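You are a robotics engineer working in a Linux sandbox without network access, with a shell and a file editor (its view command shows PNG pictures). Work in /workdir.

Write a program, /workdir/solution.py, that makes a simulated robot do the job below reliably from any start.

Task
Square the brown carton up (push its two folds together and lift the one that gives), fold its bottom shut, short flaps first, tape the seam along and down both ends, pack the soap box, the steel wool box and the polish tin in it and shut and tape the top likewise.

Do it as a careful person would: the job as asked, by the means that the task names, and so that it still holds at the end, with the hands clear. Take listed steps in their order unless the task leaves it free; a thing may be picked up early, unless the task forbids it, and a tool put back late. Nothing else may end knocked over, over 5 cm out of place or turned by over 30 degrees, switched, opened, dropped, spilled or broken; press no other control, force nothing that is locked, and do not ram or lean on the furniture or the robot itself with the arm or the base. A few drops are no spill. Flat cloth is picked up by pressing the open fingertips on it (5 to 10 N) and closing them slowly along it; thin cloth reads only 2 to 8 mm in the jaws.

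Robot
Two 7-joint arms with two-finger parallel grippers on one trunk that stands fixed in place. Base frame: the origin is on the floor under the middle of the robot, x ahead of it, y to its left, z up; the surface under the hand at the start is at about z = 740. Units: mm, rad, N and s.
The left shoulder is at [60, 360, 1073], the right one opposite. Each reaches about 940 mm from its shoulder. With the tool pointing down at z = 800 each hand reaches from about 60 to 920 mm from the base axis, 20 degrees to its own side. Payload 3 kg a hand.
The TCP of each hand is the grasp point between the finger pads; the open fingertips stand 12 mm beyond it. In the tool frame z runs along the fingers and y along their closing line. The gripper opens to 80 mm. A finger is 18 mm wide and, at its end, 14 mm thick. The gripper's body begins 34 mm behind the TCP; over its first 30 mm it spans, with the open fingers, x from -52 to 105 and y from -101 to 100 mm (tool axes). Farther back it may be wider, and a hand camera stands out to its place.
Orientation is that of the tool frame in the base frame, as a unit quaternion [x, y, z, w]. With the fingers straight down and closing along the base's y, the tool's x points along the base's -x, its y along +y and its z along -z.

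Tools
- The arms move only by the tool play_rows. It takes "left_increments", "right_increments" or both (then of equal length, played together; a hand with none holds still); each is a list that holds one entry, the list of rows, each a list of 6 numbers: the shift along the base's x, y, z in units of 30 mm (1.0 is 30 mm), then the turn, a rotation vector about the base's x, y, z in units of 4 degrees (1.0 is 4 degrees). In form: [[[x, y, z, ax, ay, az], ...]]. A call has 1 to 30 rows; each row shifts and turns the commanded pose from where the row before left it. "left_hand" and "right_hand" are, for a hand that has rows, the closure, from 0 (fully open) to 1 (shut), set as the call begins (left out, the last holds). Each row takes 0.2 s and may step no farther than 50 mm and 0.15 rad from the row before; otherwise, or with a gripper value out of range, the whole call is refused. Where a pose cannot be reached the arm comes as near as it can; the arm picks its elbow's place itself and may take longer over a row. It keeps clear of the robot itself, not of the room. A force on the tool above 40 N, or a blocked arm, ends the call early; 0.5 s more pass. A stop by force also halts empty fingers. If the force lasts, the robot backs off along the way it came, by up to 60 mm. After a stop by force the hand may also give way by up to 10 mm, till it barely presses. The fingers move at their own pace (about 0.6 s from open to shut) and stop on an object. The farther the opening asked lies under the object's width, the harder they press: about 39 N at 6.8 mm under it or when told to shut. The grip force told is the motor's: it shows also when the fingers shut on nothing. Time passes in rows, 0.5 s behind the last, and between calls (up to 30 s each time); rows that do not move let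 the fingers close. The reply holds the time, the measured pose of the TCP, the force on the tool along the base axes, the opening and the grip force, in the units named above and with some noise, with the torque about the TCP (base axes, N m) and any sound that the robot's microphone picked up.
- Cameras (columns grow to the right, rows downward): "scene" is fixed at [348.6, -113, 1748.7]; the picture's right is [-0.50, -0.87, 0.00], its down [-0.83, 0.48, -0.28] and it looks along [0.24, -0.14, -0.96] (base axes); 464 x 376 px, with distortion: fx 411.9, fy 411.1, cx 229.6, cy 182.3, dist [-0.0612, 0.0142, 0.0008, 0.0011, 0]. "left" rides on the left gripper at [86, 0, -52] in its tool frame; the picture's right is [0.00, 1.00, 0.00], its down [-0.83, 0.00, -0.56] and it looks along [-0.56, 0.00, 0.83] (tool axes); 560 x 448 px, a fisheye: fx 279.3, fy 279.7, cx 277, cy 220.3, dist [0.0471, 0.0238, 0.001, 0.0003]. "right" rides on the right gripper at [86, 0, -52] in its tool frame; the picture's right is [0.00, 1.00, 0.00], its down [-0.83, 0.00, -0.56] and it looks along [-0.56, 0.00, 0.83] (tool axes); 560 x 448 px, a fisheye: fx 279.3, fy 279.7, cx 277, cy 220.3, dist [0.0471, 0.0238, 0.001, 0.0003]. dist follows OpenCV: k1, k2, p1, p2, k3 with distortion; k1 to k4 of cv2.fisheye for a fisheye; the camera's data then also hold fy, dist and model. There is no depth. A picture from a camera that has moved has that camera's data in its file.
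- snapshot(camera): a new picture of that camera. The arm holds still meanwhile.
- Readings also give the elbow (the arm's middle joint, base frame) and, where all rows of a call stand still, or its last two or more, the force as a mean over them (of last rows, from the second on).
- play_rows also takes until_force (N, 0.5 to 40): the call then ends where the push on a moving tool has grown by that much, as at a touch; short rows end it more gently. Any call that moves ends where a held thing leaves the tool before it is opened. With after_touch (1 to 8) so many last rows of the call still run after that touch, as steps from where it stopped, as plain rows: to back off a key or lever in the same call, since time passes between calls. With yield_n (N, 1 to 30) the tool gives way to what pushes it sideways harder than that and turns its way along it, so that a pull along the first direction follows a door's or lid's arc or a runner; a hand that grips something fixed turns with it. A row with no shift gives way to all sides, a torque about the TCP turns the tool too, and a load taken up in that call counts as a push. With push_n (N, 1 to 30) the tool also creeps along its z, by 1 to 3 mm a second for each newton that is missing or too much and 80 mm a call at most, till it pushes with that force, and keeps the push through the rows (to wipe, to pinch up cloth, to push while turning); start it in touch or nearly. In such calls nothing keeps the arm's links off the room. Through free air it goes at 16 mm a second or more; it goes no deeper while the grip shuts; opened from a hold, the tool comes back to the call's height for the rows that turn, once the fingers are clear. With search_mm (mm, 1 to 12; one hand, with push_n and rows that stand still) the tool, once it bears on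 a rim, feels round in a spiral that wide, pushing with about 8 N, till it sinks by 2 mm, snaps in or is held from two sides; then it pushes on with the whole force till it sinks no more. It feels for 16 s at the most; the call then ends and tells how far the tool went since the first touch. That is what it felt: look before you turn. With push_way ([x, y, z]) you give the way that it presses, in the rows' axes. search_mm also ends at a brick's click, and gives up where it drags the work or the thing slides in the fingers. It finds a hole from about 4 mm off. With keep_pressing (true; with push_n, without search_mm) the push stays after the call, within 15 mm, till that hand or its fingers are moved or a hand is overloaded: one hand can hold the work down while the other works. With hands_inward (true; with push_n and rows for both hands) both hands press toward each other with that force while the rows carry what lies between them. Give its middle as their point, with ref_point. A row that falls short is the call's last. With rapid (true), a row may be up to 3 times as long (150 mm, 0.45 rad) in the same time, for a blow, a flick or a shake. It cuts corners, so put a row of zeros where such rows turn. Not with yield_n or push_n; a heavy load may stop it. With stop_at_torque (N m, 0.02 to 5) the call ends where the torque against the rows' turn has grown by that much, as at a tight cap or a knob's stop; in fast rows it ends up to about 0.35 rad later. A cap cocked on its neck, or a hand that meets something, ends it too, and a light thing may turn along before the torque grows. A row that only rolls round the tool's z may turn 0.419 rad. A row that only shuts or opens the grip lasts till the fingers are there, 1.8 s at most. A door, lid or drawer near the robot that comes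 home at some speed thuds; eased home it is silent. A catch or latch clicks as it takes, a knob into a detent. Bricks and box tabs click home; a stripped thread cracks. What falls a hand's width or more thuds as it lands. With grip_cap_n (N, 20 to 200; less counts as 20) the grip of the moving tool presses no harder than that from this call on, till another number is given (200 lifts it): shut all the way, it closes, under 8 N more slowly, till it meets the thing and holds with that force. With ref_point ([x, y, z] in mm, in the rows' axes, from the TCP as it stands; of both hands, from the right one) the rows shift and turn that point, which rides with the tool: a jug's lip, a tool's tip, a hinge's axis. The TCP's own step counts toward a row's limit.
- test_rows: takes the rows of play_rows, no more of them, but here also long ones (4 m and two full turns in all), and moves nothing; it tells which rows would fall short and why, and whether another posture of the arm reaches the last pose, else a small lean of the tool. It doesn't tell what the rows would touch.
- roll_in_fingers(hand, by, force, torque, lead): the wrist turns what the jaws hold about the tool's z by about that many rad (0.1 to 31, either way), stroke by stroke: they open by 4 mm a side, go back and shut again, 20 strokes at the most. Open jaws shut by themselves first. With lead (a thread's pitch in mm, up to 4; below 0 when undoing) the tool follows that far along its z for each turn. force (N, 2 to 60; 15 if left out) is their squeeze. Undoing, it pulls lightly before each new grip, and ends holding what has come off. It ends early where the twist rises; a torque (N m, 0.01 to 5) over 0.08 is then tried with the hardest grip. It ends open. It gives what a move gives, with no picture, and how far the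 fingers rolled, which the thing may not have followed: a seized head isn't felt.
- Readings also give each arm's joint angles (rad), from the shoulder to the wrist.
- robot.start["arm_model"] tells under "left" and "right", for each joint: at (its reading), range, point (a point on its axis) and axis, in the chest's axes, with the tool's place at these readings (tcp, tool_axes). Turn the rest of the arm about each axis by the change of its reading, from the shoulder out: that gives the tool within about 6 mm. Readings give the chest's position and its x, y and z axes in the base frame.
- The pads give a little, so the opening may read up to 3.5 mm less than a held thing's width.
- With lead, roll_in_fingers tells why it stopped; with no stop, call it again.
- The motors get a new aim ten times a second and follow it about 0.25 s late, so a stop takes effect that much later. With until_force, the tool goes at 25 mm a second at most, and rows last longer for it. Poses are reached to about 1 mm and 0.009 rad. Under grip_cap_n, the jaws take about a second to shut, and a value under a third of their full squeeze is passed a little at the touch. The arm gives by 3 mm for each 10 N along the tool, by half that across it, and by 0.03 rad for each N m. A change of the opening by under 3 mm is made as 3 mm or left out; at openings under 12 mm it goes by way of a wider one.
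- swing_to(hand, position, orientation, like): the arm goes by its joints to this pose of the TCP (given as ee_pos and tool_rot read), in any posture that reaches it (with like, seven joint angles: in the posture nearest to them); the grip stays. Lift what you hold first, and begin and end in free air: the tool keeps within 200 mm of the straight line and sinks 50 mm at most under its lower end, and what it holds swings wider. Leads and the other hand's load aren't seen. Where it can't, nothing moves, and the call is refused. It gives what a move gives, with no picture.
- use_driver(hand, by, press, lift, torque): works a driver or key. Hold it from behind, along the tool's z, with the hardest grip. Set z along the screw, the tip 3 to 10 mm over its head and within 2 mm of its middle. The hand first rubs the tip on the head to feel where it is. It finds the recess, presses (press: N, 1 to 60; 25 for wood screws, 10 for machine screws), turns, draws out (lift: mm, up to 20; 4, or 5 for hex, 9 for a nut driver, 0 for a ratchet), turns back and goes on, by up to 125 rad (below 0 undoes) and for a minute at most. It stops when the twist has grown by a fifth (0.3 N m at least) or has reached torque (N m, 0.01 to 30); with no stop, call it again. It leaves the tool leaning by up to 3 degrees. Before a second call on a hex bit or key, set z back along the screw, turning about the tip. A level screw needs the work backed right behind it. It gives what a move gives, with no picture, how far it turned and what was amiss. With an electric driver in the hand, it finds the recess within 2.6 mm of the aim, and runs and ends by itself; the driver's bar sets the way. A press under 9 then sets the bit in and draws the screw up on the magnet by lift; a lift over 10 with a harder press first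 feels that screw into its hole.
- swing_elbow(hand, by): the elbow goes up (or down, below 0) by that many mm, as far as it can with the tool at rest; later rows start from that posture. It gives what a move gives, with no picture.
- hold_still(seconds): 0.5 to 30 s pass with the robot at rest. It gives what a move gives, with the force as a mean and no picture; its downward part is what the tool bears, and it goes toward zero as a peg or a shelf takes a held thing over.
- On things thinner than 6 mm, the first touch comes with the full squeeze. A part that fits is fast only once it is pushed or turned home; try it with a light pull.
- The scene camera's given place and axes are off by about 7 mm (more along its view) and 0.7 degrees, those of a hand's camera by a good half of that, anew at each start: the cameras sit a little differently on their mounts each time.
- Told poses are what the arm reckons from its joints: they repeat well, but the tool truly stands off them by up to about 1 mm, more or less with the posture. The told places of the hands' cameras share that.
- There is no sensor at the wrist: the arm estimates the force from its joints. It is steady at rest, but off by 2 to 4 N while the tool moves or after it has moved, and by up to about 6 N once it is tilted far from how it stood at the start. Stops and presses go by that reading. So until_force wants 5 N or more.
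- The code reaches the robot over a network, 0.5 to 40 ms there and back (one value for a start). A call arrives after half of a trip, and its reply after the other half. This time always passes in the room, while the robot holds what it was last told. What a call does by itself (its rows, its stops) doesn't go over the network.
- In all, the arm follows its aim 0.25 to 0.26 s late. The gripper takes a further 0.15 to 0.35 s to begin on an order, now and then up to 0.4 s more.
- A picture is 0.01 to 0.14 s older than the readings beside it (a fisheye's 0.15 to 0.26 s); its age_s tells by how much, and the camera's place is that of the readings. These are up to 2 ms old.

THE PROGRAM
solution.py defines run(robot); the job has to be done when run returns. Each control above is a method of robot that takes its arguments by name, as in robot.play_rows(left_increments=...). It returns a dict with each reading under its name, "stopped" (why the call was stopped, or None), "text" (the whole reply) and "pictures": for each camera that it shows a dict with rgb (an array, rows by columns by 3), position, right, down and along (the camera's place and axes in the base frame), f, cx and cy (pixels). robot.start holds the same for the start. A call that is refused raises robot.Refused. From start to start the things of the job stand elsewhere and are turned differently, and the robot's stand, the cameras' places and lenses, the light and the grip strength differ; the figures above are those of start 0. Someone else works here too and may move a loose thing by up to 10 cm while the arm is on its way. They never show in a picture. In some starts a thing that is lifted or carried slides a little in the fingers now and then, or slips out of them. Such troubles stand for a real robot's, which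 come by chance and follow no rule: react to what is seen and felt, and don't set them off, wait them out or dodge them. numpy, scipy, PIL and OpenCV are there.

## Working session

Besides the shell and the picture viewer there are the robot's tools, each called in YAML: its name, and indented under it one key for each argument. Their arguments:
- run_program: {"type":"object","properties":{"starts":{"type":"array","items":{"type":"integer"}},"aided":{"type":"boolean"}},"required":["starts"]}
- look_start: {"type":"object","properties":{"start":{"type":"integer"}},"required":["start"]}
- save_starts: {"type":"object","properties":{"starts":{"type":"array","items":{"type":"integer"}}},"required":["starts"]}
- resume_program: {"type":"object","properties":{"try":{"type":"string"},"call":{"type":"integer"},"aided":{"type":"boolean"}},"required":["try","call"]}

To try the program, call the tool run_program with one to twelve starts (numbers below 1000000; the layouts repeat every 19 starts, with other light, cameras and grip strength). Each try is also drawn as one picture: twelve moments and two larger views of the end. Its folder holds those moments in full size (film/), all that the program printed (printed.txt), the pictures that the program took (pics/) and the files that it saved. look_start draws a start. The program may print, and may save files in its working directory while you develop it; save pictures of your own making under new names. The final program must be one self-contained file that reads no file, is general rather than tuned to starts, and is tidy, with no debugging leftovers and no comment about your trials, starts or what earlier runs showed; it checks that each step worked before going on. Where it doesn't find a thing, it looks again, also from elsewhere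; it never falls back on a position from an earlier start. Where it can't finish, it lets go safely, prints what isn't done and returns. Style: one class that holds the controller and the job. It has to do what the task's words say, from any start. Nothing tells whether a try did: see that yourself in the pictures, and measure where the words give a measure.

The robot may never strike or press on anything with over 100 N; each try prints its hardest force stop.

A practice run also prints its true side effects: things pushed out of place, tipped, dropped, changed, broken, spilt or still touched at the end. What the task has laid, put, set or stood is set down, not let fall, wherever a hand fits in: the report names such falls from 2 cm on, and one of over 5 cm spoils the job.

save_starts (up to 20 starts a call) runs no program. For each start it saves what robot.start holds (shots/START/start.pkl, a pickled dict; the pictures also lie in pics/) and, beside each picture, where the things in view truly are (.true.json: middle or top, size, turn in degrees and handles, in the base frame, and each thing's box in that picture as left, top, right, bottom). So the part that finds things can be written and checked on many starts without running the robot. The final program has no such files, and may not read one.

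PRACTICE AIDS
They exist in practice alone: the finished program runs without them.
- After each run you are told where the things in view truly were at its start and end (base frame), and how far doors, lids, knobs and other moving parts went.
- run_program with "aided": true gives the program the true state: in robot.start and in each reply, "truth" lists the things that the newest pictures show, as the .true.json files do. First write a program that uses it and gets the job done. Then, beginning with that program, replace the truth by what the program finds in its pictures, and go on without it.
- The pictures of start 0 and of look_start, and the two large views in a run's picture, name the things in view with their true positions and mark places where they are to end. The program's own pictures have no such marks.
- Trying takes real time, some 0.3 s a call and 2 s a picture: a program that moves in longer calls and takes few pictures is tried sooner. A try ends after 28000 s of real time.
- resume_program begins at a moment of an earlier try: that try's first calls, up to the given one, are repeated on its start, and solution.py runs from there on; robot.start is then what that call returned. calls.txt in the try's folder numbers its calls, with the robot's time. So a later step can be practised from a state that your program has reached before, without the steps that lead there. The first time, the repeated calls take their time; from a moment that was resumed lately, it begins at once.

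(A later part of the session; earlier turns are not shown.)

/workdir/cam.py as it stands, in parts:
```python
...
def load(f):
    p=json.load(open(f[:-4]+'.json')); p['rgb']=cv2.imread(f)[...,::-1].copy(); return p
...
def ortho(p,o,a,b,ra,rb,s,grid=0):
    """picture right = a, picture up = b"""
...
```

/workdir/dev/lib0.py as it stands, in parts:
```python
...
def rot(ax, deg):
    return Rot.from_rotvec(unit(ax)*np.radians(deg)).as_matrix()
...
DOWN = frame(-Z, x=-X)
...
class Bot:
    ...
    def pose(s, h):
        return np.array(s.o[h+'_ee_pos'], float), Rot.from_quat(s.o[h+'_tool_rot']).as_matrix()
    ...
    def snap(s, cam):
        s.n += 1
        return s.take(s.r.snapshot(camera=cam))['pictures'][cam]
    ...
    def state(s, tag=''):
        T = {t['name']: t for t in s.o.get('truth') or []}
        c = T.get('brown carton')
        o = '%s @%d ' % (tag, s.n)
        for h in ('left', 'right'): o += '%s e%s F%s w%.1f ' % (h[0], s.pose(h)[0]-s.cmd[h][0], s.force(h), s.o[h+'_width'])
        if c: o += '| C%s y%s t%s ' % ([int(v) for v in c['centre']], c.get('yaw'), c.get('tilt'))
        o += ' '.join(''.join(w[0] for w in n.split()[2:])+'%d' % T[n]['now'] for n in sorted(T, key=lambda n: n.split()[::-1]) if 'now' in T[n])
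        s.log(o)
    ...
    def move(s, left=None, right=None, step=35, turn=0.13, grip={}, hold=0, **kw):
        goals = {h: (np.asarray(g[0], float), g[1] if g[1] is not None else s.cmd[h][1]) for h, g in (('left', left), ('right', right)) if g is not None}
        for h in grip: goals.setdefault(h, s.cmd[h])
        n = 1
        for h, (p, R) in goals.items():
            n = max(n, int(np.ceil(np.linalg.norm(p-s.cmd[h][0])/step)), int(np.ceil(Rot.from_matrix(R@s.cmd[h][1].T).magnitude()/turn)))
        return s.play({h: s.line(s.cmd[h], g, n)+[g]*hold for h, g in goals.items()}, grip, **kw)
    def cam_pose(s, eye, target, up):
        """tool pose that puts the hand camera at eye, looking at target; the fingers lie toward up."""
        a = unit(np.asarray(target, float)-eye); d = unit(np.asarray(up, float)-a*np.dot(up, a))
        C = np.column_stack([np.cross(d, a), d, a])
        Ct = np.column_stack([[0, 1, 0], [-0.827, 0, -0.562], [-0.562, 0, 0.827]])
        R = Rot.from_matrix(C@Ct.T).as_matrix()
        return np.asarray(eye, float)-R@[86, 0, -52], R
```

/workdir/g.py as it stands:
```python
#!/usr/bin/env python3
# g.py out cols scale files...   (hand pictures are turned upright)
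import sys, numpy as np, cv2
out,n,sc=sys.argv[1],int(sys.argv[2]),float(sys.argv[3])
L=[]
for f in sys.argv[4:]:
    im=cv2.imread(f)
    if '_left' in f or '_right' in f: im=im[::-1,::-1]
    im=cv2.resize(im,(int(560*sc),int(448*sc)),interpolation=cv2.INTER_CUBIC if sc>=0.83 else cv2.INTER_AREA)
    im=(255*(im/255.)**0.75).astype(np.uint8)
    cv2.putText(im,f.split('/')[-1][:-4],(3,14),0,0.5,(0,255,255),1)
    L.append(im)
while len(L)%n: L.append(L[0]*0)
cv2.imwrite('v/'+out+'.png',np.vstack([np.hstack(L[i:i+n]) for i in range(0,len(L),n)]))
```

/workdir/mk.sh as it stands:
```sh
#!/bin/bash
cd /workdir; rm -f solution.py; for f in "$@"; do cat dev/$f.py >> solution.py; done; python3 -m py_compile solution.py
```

```bash
cd /workdir; ./lg | cut -c1-170; ./g.py a 3 0.9 $(ls runs/018_start9/pics/*.png | tail -n 5)
```

```text
 note@1: the right upper arm leant on something, up to 7 N
go 122 -55 86 @ 1 rol [128.6 -0.1 -55.4] F [6.8 -1.4 -6.8] M-0.93 w 22.1 LF [-5.1 1. 14. ] [545.0, -104.0, 866.0] -160.0 90 [90.3, 90.3]
 note@2: heard: rip, rip
go 122 -8 86 @ 2 rol [127.6 -0.5 -8.4] F [4.1 -3.4 -6.2] M-0.76 w 22.1 LF [-5.5 0.9 14. ] [545.0, -104.0, 867.0] -160.0 90 [90.3, 90.3]
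go 124 4 86 @ 3 rol [125.4 -0.8 4. ] F [1.9 -3.2 -5.3] M-0.20 w 22.1 LF [-5.1 0.9 14. ] [545.0, -104.0, 866.0] -160.0 90 [90.3, 90.3]
go 118 13 80 @ 4 rol [116.7 -0.4 13.4] F [0.5 -0.6 -6.2] M-0.03 w 21.9 LF [-4.8 1. 14.1] [545.0, -104.0, 866.0] -160.0 90 [90.3, 90.3]
go 106 14 72 @ 5 rol [105.2 0.2 14.6] F [0. -1.7 -6.2] M0.03 w 21.9 LF [-5.1 1.1 13.8] [545.0, -104.0, 866.0] -160.0 90 [90.3, 90.3]
 note@6: heard: rip
go 95 10 70 @ 6 rol [96.2 0.6 13.1] F [0.8 -2.4 1.6] M-0.14 w 21.9 LF [-4.7 1.1 13.7] [545.0, -104.0, 866.0] -160.0 90 [90.3, 90.3]
 note@7: heard: rip, rip
go 50 10 70 @ 7 rol [52.7 0.3 13.1] F [1.9 -1.6 6.7] M-0.36 w 21.9 LF [-4.6 0.8 13.8] [545.0, -104.0, 866.0] -160.0 90 [90.3, 90.3]
left off @ 8 rol [52.1 1.1 13.2] F [0.8 -3.1 3.4] M-0.21 w 21.9 LF [-2.8 0.4 2.7] [544.0, -102.0, 866.0] -160.0 90 [90.3, 90.3]
left on @ 10 rol [51.8 0.1 13.1] F [1.1 -3.8 3.1] M-0.14 w 21.9 LF [-4.4 1.3 14. ] [545.0, -102.0, 866.0] -160.0 90 [90.3, 90.3]
 note@11: heard: rip, rip
go -30 10 62 @ 11 rol [-27.4 1.4 13. ] F [2.1 -2.9 2.2] M-0.34 w 21.9 LF [-4.4 1.8 14. ] [545.0, -102.0, 866.0] -160.0 90 [90.3, 90.3]
 note@12: heard: rip, rip
go -108 10 50 @ 12 rol [-105.8 1. 12.4] F [3.8 -2.6 1.1] M-0.47 w 21.9 LF [-4.2 1.6 14. ] [545.0, -102.0, 866.0] -160.0 90 [90.3, 90.3]
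go -118 9 45 @ 13 rol [-117.8 -0. 9.8] F [1.9 -3. -5.2] M0.23 w 21.9 LF [-4.2 1.7 14.4] [545.0, -102.0, 866.0] -160.0 90 [90.3, 90.3]
go -124 2 42 @ 14 rol [-124.3 0.7 3. ] F [2.4 -2.1 -3.9] M-0.00 w 21.9 LF [-4.5 1.3 14.3] [545.0, -102.0, 866.0] -160.0 90 [90.3, 90.3]
 note@15: heard: rip
go -124 -8 42 @ 15 rol [-124.1 0.8 -6.3] F [-4. -6.3 0.1] M0.12 w 21.9 LF [-4.1 1.7 14.2] [545.0, -102.0, 866.0] -160.0 90 [90.3, 90.2]
go -122 -30 42 @ 16 rol [-123.8 0.8 -29.8] F [-0.6 -1.8 -6.9] M0.36 w 22.1 LF [-2.5 0.4 14.4] [546.0, -102.0, 866.0] -160.0 90 [90.3, 90.2]
go -122 -60 42 @ 17 rol [-123.7 1.1 -59.7] F [0.1 -1.9 -2.6] M0.58 w 22.1 LF [-2.5 0.5 14.3] [546.0, -102.0, 866.0] -160.0 90 [90.3, 90.2]
go -122 -60 48 @ 20 rol [-123.7 0.6 -59.9] F [-1.5 -2.3 -5.9] M0.49 w 22.1 LF [-2.5 0.4 14.4] [546.0, -102.0, 866.0] -160.0 90 [90.3, 90.2]
 note@21: heard: snap
go -123 -60 52 @ 21 rol [-125.6 0.5 -59.7] F [-4.5 -5.6 -2.6] M0.89 w 22.1 LF [-2.1 0.5 14.2] [546.0, -102.0, 866.0] -160.0 90 [90.3, 90.2]
go -140 -60 52 @ 23 rol [-139.7 1.1 -59.1] F [0.9 -3.8 -4.6] M0.15 w 22.1 LF [-2.3 0.6 14.5] [546.0, -102.0, 866.0] -160.0 90 [90.3, 90.2]
go -166 -50 52 @ 24 rol [-164.7 0.7 -49.1] F [1. -2.1 -4.9] M0.05 w 22.1 LF [-2.3 0.4 14.1] [546.0, -102.0, 866.0] -160.0 90 [90.3, 90.2]
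go -166 60 80 @ 25 rol [-164.3 0.6 61.9] F [0.4 -2.8 -4.1] M-0.10 w 22.1 LF [-2.8 0.8 14.6] [546.0, -102.0, 866.0] -160.0 90 [90.3, 90.1]
141 302.0 s snapshot
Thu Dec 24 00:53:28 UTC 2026
```

View /workdir/v/a.png

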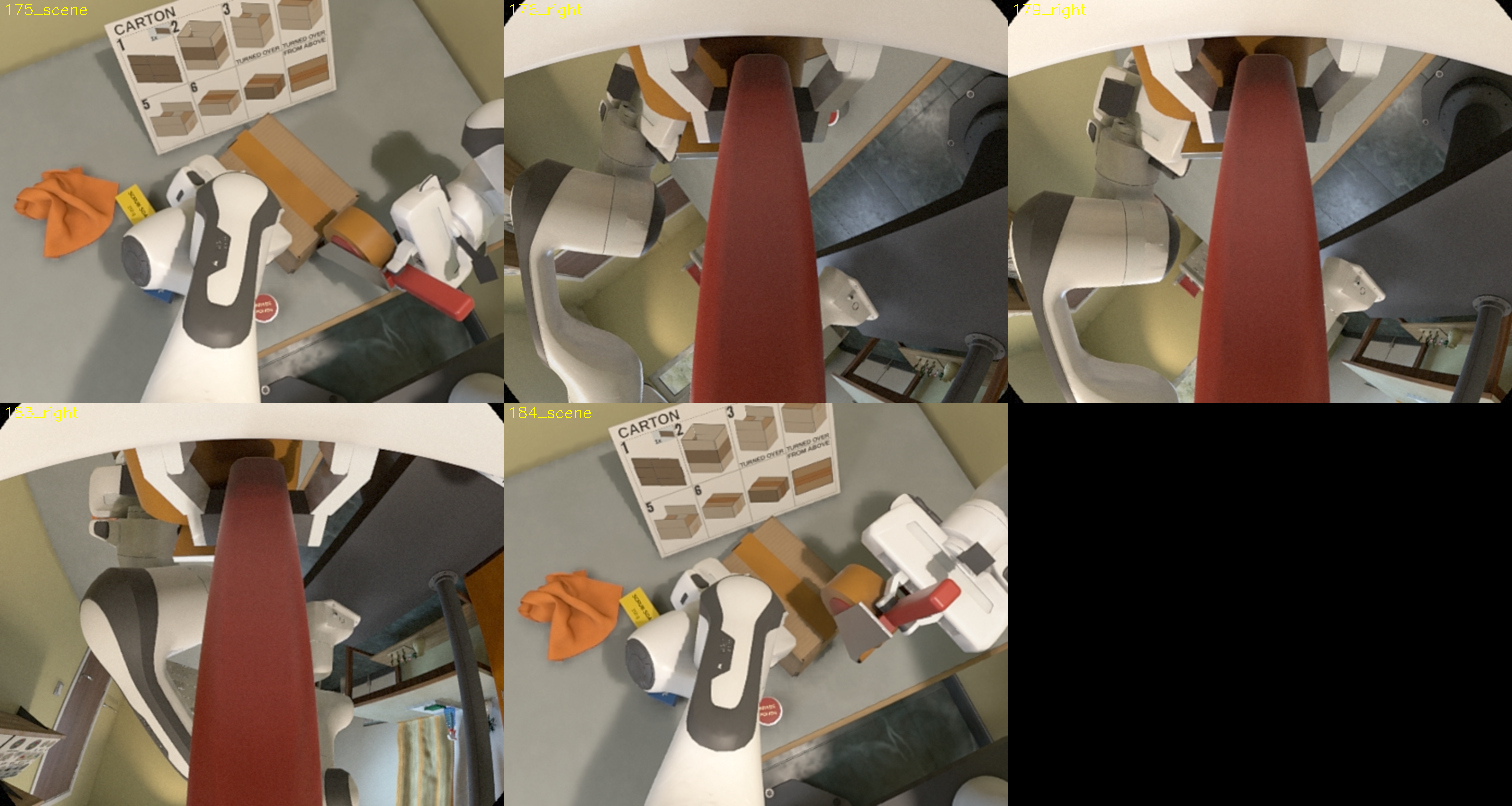

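```bash
cd /workdir
./g.py a 4 0.6 runs/003_start0/pics/0{04,06,08,11,13,15,18,20}_right.png runs/002_start0/pics/0{02,05,07,09,12,14,16,19}_right.png
```

```text
(no output)
```

View /workdir/v/a.png

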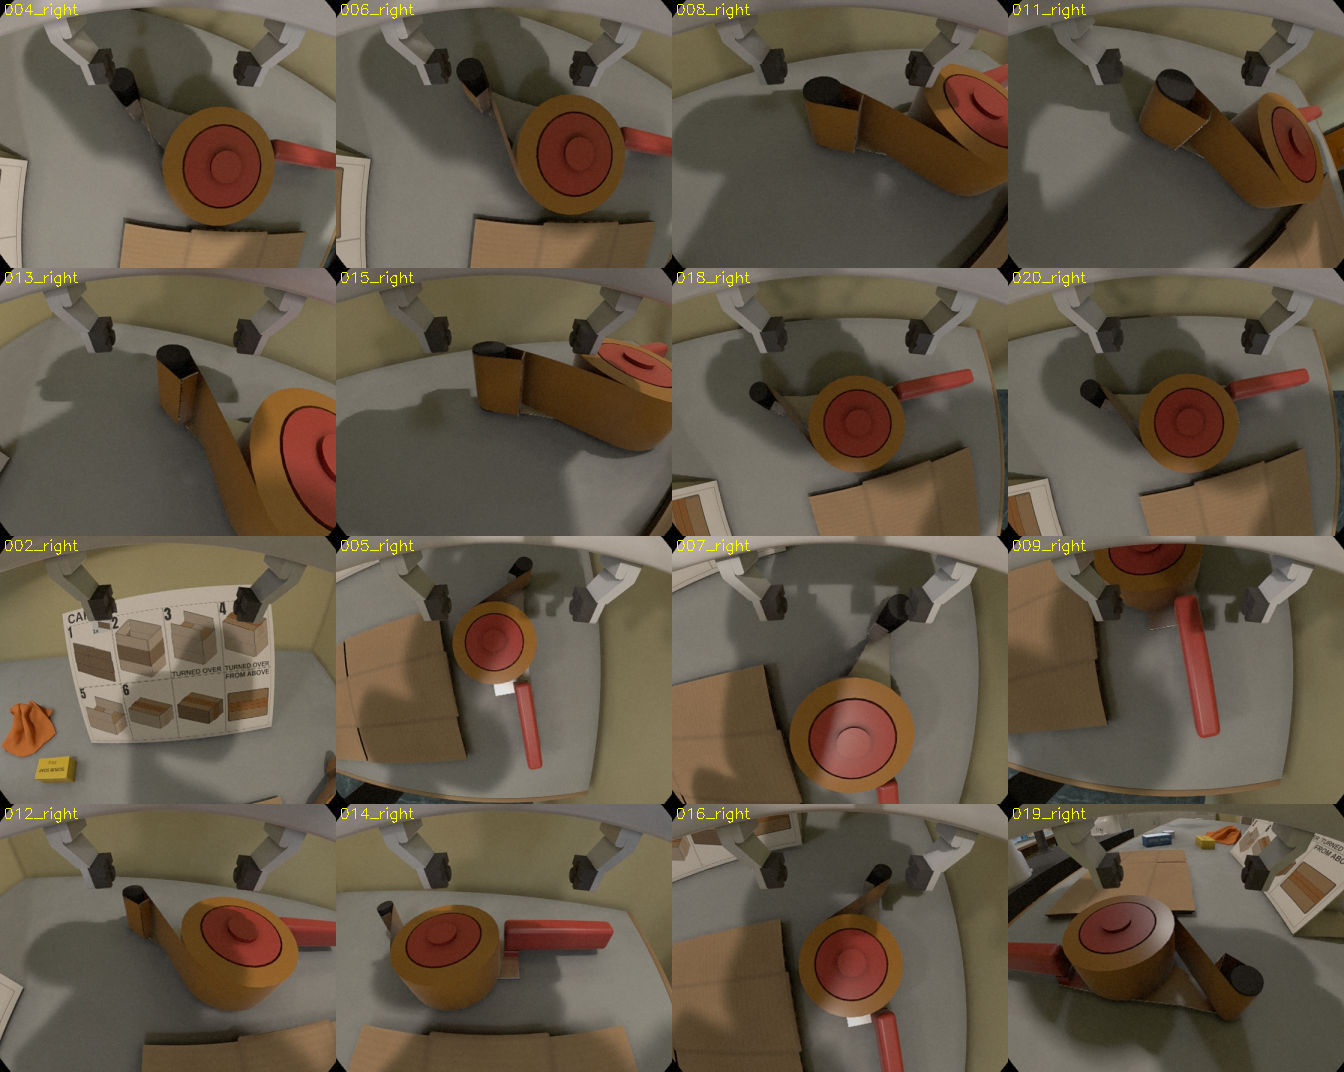

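```bash
cd /workdir && cat > dev/e1.py <<'EOF'
def run(robot):
    b = Bot(robot); out=[]
    r=b.cam_pose(np.array([520,-160,1030.]),[520,100,1030],[0,0,-1])
    for yaw in (0,90):
        b.move(left=([520,130,950],rot(Z,yaw)@DOWN),right=r,step=45,turn=0.145,hold=1); b.state()
        out.append((b.snap('right'),b.pose('left')))
    pickle.dump(out,open('views.pkl','wb'))
EOF
./mk.sh lib0 e1; python3 - <<'EOF'
import numpy as np,kin
exec(open('/workdir/dev/lib0.py').read())
p,R=Bot.cam_pose(None,np.array([520,-160,1030.]),[520,100,1030],[0,0,-1]); print(p,R*100)
p,R=Bot.cam_pose(None,np.array([520,-160,1030.]),[520,100,1030],[0,0,1]); print(p,R*100)
EOF
```

```text
[520.  -68.7 988.1] [[  0.  100.    0. ]
 [-56.2  -0.   82.7]
 [ 82.7  -0.   56.2]]
[ 520.   -68.7 1071.9] [[   0.  -100.     0. ]
 [ -56.2    0.    82.7]
 [ -82.7   -0.   -56.2]]
```

```bash
cd /workdir && sed -i 's/\[520,100,1030\],\[0,0,-1\]/[520,100,1030],[0,0,1]/' dev/e1.py && ./mk.sh lib0 e1
```

```text
(no output)
```

run_program:
  starts: [0]
  aided: true

```text
start 0: the program ran to its end; ended at 6 s after 4 calls; force stops 0; side effects: none; picture: runs/019_start0/film.png
truly, at the start (base frame, mm): brown carton middle [503.0, -245.0, 742.0], turned -79.0 degrees; soap box middle [667.0, -18.0, 757.0], turned 109.0 degrees; brown carton inside top [459.0, -254.0, 818.0], turned -79.0 degrees; steel wool box middle [487.0, -31.0, 760.0], turned 38.0 degrees; polish tin middle [499.0, 118.0, 756.0], turned -109.0 degrees; orange cloth middle [763.0, 180.0, 766.0], its own corners [[837.0, 143.0, 743.0], [753.0, 228.0, 743.0], [665.0, 235.0, 743.0], [762.0, 56.0, 743.0]], 28% lying open; brown carton back wall middle [531.0, -393.0, 751.0], turned to 178.0 degrees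 (shut 90.0, open 0.0); brown carton back bottom flap middle [443.0, -409.0, 751.0], turned to 0.0 degrees (shut 90.0, open 0.0); brown carton back top flap middle [618.0, -376.0, 751.0], turned to 0.0 degrees (shut 90.0, open 0.0); brown carton front bottom flap middle [415.0, -262.0, 742.0], turned to 0.0 degrees (shut 90.0, open 0.0); brown carton left wall middle [496.0, -211.0, 748.0], turned to 2.0 degrees (shut 90.0, open 0.0); brown carton left bottom flap middle [413.0, -227.0, 748.0], turned to 0.0 degrees (shut 90.0, open 0.0); brown carton front top flap middle [590.0, -229.0, 742.0], turned to 0.0 degrees (shut 90.0, open 0.0); brown carton left top flap middle [580.0, -195.0, 748.0], turned to 0.0 degrees (shut 90.0, open 0.0); red tape gun middle [574.0, -586.0, 769.0], turned 10.0 degrees
truly, at the end (base frame, mm): brown carton middle [503.0, -245.0, 742.0], turned -79.0 degrees; soap box middle [667.0, -18.0, 757.0], turned 109.0 degrees; steel wool box middle [487.0, -31.0, 760.0], turned 38.0 degrees; polish tin middle [499.0, 118.0, 756.0], turned -109.0 degrees; orange cloth middle [763.0, 180.0, 766.0], its own corners [[837.0, 143.0, 743.0], [753.0, 228.0, 743.0], [665.0, 235.0, 743.0], [762.0, 56.0, 743.0]], 28% lying open; brown carton left top flap middle [580.0, -195.0, 748.0], turned to 0.0 degrees (shut 90.0, open 0.0); brown carton left wall middle [496.0, -211.0, 748.0], turned to 2.0 degrees (shut 90.0, open 0.0); brown carton front top flap middle [590.0, -229.0, 742.0], turned to 0.0 degrees (shut 90.0, open 0.0); brown carton left bottom flap middle [413.0, -227.0, 748.0], turned to 0.0 degrees (shut 90.0, open 0.0); brown carton front bottom flap middle [415.0, -262.0, 742.0], turned to 0.0 degrees (shut 90.0, open 0.0)
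truly, parts that move: brown carton back wall turns from 90 (shut) to 0 (open) degrees: 178 at the start, 178 to 178 on the way, 178 at the end; brown carton back bottom flap turns from 90 (shut) to 0 (open) degrees: 0 at the start, 0 to 0 on the way, 0 at the end; brown carton back top flap turns from 90 (shut) to 0 (open) degrees: 0 at the start, 0 to 0 on the way, 0 at the end; brown carton front bottom flap turns from 90 (shut) to 0 (open) degrees: 0 at the start, 0 to 0 on the way, 0 at the end; brown carton left wall turns from 90 (shut) to 0 (open) degrees: 2 at the start, 2 to 2 on the way, 2 at the end; brown carton left bottom flap turns from 90 (shut) to 0 (open) degrees: 0 at the start, 0 to 0 on the way, 0 at the end; brown carton front top flap turns from 90 (shut) to 0 (open) degrees: 0 at the start, 0 to 0 on the way, 0 at the end; brown carton left top flap turns from 90 (shut) to 0 (open) degrees: 0 at the start, 0 to 0 on the way, 0 at the end
```

```bash
cd /workdir && ./lg | cut -c1-150; python3 - <<'EOF'
import pickle,cam,cv2,numpy as np
V=pickle.load(open('runs/019_start0/views.pkl','rb'))
p,(o,R)=V[0]; a=cam.ortho(p,o,R[:,0],-R[:,2],(-130,130),(-30,230),2.8,20)
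p,(o,R)=V[1]; b=cam.ortho(p,o,R[:,1],-R[:,2],(-130,130),(-30,230),2.8,20)
cv2.imwrite('v/a.png',np.hstack([a,b]))
EOF
```

```text
 @1 l e[-0.5 0.6 -0.4] F[2.3 -0.1 -0.8] w80.1 r e[-0.6 1.3 1. ] F[3.2 -0.6 2.4] w80.1 | C[503, -245, 742] y-79.0 t0 fbf0 lbf0 ftf0 ltf0 lw2
 @3 l e[-0.5 0.5 -0.5] F[0.2 0.9 -0.4] w80.1 r e[-0.7 0.6 1. ] F[3.3 -0.6 2.5] w80.1 | C[503, -245, 742] y-79.0 t0 fbf0 lbf0 ftf0 ltf0 lw2
4 6.3 s snapshot
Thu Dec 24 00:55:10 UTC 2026
```

View /workdir/v/a.png

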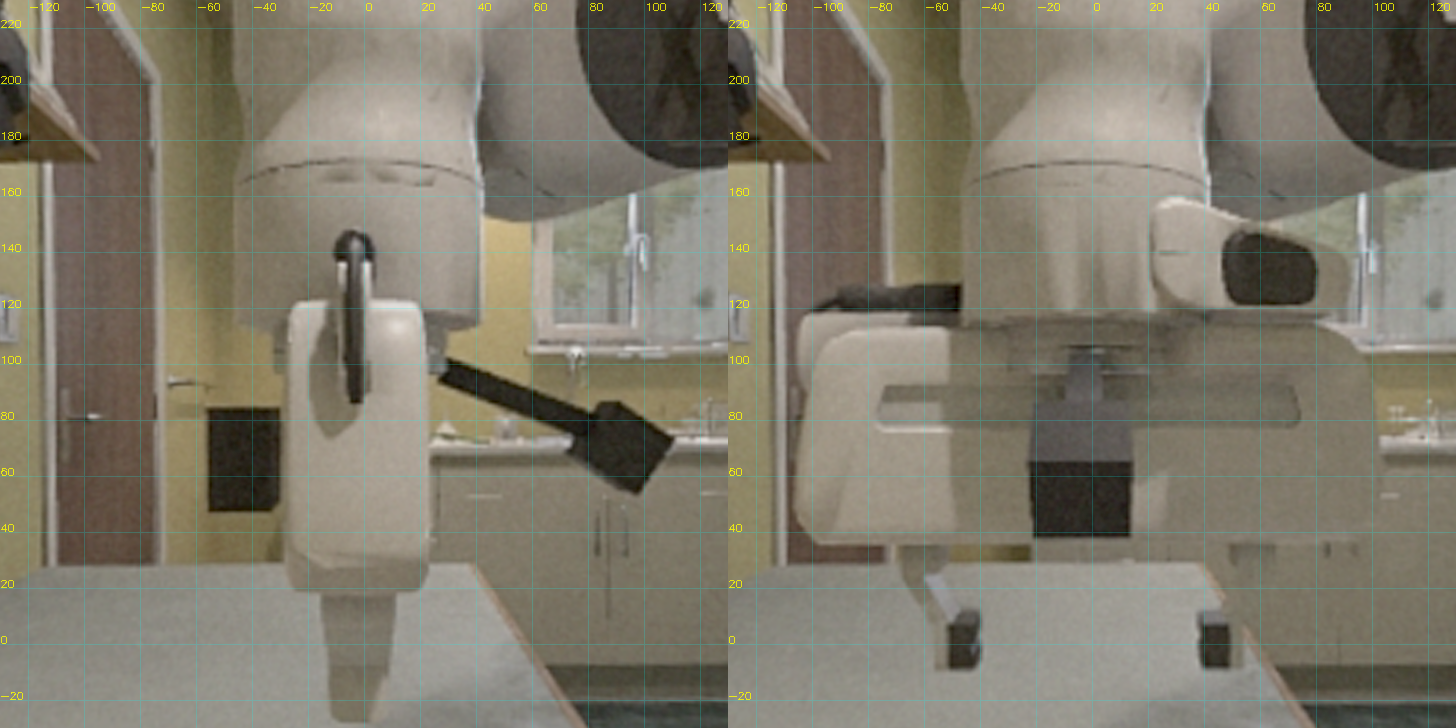

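```bash
cd /workdir
sed -n '/^def run/,$p' runs/007_start9/solution.py; cut -c1-170 runs/007_start9/log.txt; cut -c1-150 runs/005_start9/log.txt; head -c 600 runs/007_start9/calls.txt | tr '\n' ';'
```

```text
def run(robot):
    b = Bot(robot)
    def tool(inw, tilt):
        t=np.radians(tilt); return frame(inw*np.sin(t)-Z*np.cos(t), x=-inw)
    tip = np.array([-9,0,12.]); tipr=np.array([0,-20,12.])
    for goal,wait in [(135,0),(135,15),(150,0),(165,0)]:
        c = b.truth['brown carton']; C = np.array(c['centre']); C[2]=740
        a = rot(Z, c['yaw'])@X
        g=np.radians(20)
        RL, RR = tool(a,15), frame(-a*np.sin(g)-Z*np.cos(g), y=-a)
        L = lambda s,z: (C+s*a+z*Z-RL@tip, RL); R = lambda s,z: (C+s*a+z*Z-RR@tipr, RR)
        def st(t):
            o=t
            for h in ('left','right',):
                p,M=b.pose(h); p=p+M@(tip if h=='left' else tipr)-C; f=b.force(h); o+=' %s %.1f %.1f F %.1f %.1f'%(h[0],p@a,p[2],f@a,f[2])
            c=b.truth['brown carton']
            b.log(o,'|',b.truth['brown carton left wall']['now'],c['tilt'],'%.0f'%((np.array(c['centre'])-C)@a),'@',b.n)
        th=b.truth['brown carton left wall']['now']
        if th>88: break
        def top(th,d,dz=0):
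            t=np.radians(th); h=150*np.sin(t)+3.5-13.7
            return R(110+h/np.tan(t)+3.5/np.sin(t)+d, 3.5+h+dz)
        def arc(t0,t1,d,dz):
            P=[top(t,d,dz) for t in np.linspace(t0,t1,int(abs(t1-t0)/4)+2)[1:]]
            b.play({'right':P+[P[-1]]*2,'left':[b.cmd['left']]}); st('arc%d'%t1)
        b.log('----',goal,wait)
        b.move(right=top(th,10,30),grip={'right':40},left=L(-130,100))
        b.move(left=L(-125,6),right=top(th,4,3)); st('ready')
        arc(th,90,0,3); arc(90,115,0,1)
        th=b.truth['brown carton left wall']['now']
        if th<100: arc(115,122,0,1)
        th=b.truth['brown carton left wall']['now']
        if th<100: break
        s0=(b.cmd['right'][0]+RR@tipr-C)@a
        Zt=lambda t: 150*np.sin(np.radians(t))+7-13.7
        b.move(left=b.cmd['left'],right=R(s0,Zt(125)),step=3,hold=2); st('down')
        b.move(left=L(-200,50),right=b.cmd['right']); b.move(left=L(-300,60),right=b.cmd['right']); st('left away')
        b.move(right=R(s0-10,Zt(goal)),step=5,hold=2); st('goal')
        if wait: 
            b.take(robot.hold_still(seconds=wait)); b.n+=1; st('waited'); b.sync('right')
        b.move(right=R(s0,Zt(115)),step=5,hold=2); st('back')
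        b.move(right=R(s0+40,Zt(90)+2),step=5,hold=2); st('back')
        b.move(right=R(s0+150,Zt(90)+2),step=8,hold=2); st('free')
        b.move(right=R(s0+150,Zt(90)+30),step=8,hold=8); st('free')
    b.snap('scene'); b.state()
---- 135 0
ready l -125.2 6.7 F 0.0 0.4 r 179.6 129.8 F 2.6 0.9 | 63.2 0 0 @ 2
arc90 l -126.1 6.9 F -2.7 -0.3 r 112.9 145.6 F 3.1 -1.1 | 100.9 0 27 @ 3
arc115 l -139.2 12.7 F -27.4 4.0 r 65.6 128.6 F 30.7 -0.4 | 133.1 7 48 @ 4
   note@5: stopped in row 6 (right hand): the force on the tool passed its limit at 40 N (the readings are from after the stop); the commanded pose is now the measured on
down l -139.0 14.8 F -0.5 2.7 r 68.6 124.2 F 4.2 3.4 | 134.6 6 56 @ 5
left away l -300.4 57.6 F 1.0 0.2 r 65.8 125.2 F 1.4 -0.1 | 128.2 0 50 @ 7
goal l -300.8 57.8 F 0.9 -0.5 r 46.8 112.5 F 12.1 30.4 | 135.1 0 43 @ 8
back l -300.8 57.3 F 0.9 -0.9 r 52.4 129.8 F 1.5 0.3 | 125.5 0 32 @ 9
back l -300.7 57.4 F 0.8 -0.2 r 92.7 146.3 F 0.6 -0.6 | 109.7 0 32 @ 10
free l -300.6 57.3 F 0.9 -0.3 r 201.8 146.6 F 2.1 -0.3 | 88.7 0 32 @ 11
free l -300.7 57.3 F 0.9 -0.4 r 202.1 174.2 F 2.3 0.4 | 88.7 0 32 @ 12
 @13 l e[-0.4  0.8 -2.5] F[-0.2 -0.9 -0.4] w45.0 r e[-0.9  3.6  1. ] F[ 0.2 -2.6  0.4] w44.2 | C[568, -196, 742] y-113.0 t0 bbf0 fbf0 lbf0 rbf0 btf0 ftf0 ltf0 rtf0 bw91 l
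---- 1.5 9.5 15 15
table l tip -117.4 4.8 F -0.3 13.4 r tip 269.7 5.0 F -1.3 20.2 2.0 0 742.0 @ 2
up l tip -117.4 4.8 F -0.4 7.8 r tip 270.7 9.4 F 0.9 -0.2 2.0 0 742.0 @ 3
push0 l tip -112.8 4.8 F -6.7 6.6 r tip 260.5 9.9 F 2.2 -0.3 2.0 0 742.0 @ 4
push3 l tip -109.9 4.8 F -6.9 7.2 r tip 258.4 9.3 F 5.9 1.4 2.0 0 742.0 @ 5
push6 l tip -109.8 4.7 F -12.7 7.8 r tip 258.4 9.3 F 12.2 1.8 2.0 0 742.0 @ 6
arc3 l tip -109.8 4.7 F -12.9 7.9 r tip 258.4 12.2 F 12.9 0.5 2.0 0 743.0 @ 7
arc5 l tip -109.8 4.7 F -12.7 7.8 r tip 258.0 17.7 F 12.3 1.0 2.0 1 744.0 @ 8
arc8 l tip -109.8 4.7 F -13.0 7.9 r tip 257.5 25.5 F 11.9 0.2 6.6 0 743.0 @ 9
arc12 l tip -109.8 4.7 F -12.8 8.0 r tip 255.4 35.8 F 10.6 -0.3 12.2 0 742.0 @ 10
arc20 l tip -109.8 4.7 F -9.3 7.7 r tip 249.8 55.8 F 10.1 0.4 20.4 0 742.0 @ 11
arc30 l tip -109.8 4.8 F -6.0 7.4 r tip 239.4 78.7 F 7.8 0.3 30.2 0 742.0 @ 12
arc45 l tip -109.8 4.8 F -6.0 7.5 r tip 215.2 110.8 F 5.4 1.9 45.8 0 742.0 @ 13
arc60 l tip -109.8 4.8 F -6.0 7.4 r tip 184.3 134.8 F 5.4 0.6 61.1 0 743.0 @ 14
arc75 l tip -114.5 7.0 F -12.6 8.1 r tip 149.8 149.9 F 12.6 2.3 76.5 0 742.0 @ 15
arc90 l tip -112.4 5.1 F -10.0 6.1 r tip 108.8 153.7 F 5.6 1.5 112.1 1 750.0 @ 16
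arc100 l tip -119.6 9.0 F -22.6 7.3 r tip 91.7 149.9 F 28.8 1.2 120.2 1 756.0 @ 17
rel l tip -112.7 4.9 F -10.0 5.4 r tip 107.6 151.7 F 4.9 1.0 115.0 0 751.0 @ 20
rel l tip -124.1 40.5 F 0.3 -0.8 r tip 107.0 191.5 F 1.3 -0.3 63.3 0 742.0 @ 21
 @22 l e[ 0.2 -1.1  0.5] F[-0.5 -0.1 -0.8] w45.0 r e[ 1.4 -0.6 -0.4] F[-0.5 -1.2 -0.3] w45.0 | C[578, -166, 742] y-113.0 t0 bbf0 fbf0 lbf0 rbf0 btf0 f
1 4.0 s play_rows;2 6.3 s play_rows;3 7.8 s play_rows;4 9.7 s play_rows;5 11.0 s play_rows;6 12.3 s play_rows;7 13.6 s play_rows;8 15.1 s play_rows;9 16.8 s play_rows;10 19.0 s play_rows;11 20.9 s play_rows;12 23.0 s play_rows;13 25.5 s play_rows;14 28.0 s play_rows;15 30.5 s play_rows;16 33.0 s play_rows;17 35.1 s play_rows;18 35.1 s snapshot;19 35.2 s snapshot;20 37.9 s play_rows;21 39.8 s play_rows;22 39.8 s snapshot;23 42.9 s play_rows;24 44.2 s play_rows;25 46.5 s play_rows;26 48.8 s play_rows;27 50.4 s play_rows;28 51.5 s play_rows;29 52.7 s play_rows;30 55.0 s play_rows;31 57.3 s play_r
```

```bash
cd /workdir && cat > lay.py <<'EOF'
import json,numpy as np
def layout(i):
    th={}
    for c in ['scene','left','right']:
        for t in json.load(open(f'/workdir/shots/{i%19}/pics/000_{c}.true.json'))['things']: th[t['name']]=t
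    if 'red tape gun' not in th: th['red tape gun']=dict(name='red tape gun',centre=[674,-536,769],yaw=10,tilt=0)
    return th
if __name__=='__main__':
    for i in range(19):
        t=layout(i); l=t.get('carton leaflet'); G=t['red tape gun']['centre']
        print(i,G[:2],l and (l['centre'],l['yaw'],l['size'],l['tilt']))
EOF
python3 lay.py; python3 - <<'EOF'
import pickle,cam,cv2,numpy as np
from lay import layout
T=[]
for i in range(19):
    s=pickle.load(open(f'/workdir/shots/{i}/start.pkl','rb'))
    im=cam.ortho(s['pictures']['scene'],[0,0,740],[0,-1,0],[1,0,0],(-600,700),(200,1000),0.29,100); cv2.putText(im,str(i),(30,220),0,0.6,(255,255,255),2); T.append(im)
T.append(T[0]*0)
cv2.imwrite('/workdir/v/a.png',np.vstack([np.hstack(T[i:i+4]) for i in range(0,20,4)]))
EOF
```

```text
0 [574.0, -586.0] None
1 [674.0, -436.0] ([959.0, -167.0, 873.0], -88.0, [420.0, 193.0, 265.0], 0)
2 [674, -536] None
3 [524.0, -486.0] ([789.0, -180.0, 873.0], -90.0, [420.0, 193.0, 265.0], 0)
4 [624.0, -436.0] ([944.0, -53.0, 873.0], -97.0, [420.0, 193.0, 265.0], 0)
5 [574.0, -536.0] ([781.0, -222.0, 873.0], -89.0, [420.0, 193.0, 265.0], 0)
6 [624.0, -386.0] ([920.0, 25.0, 873.0], -86.0, [420.0, 193.0, 265.0], 0)
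7 [674.0, -386.0] None
8 [674.0, -386.0] None
9 [574.0, -536.0] None
10 [574.0, -536.0] None
11 [724.0, -386.0] None
12 [674, -536] None
13 [624.0, -436.0] ([938.0, -50.0, 873.0], -82.0, [420.0, 193.0, 265.0], 0)
14 [624.0, -436.0] ([889.0, -130.0, 873.0], -90.0, [420.0, 193.0, 265.0], 0)
15 [624.0, -536.0] None
16 [624.0, -436.0] None
17 [574.0, -486.0] None
18 [524.0, -536.0] ([780.0, -136.0, 873.0], -85.0, [420.0, 193.0, 265.0], 0)
```

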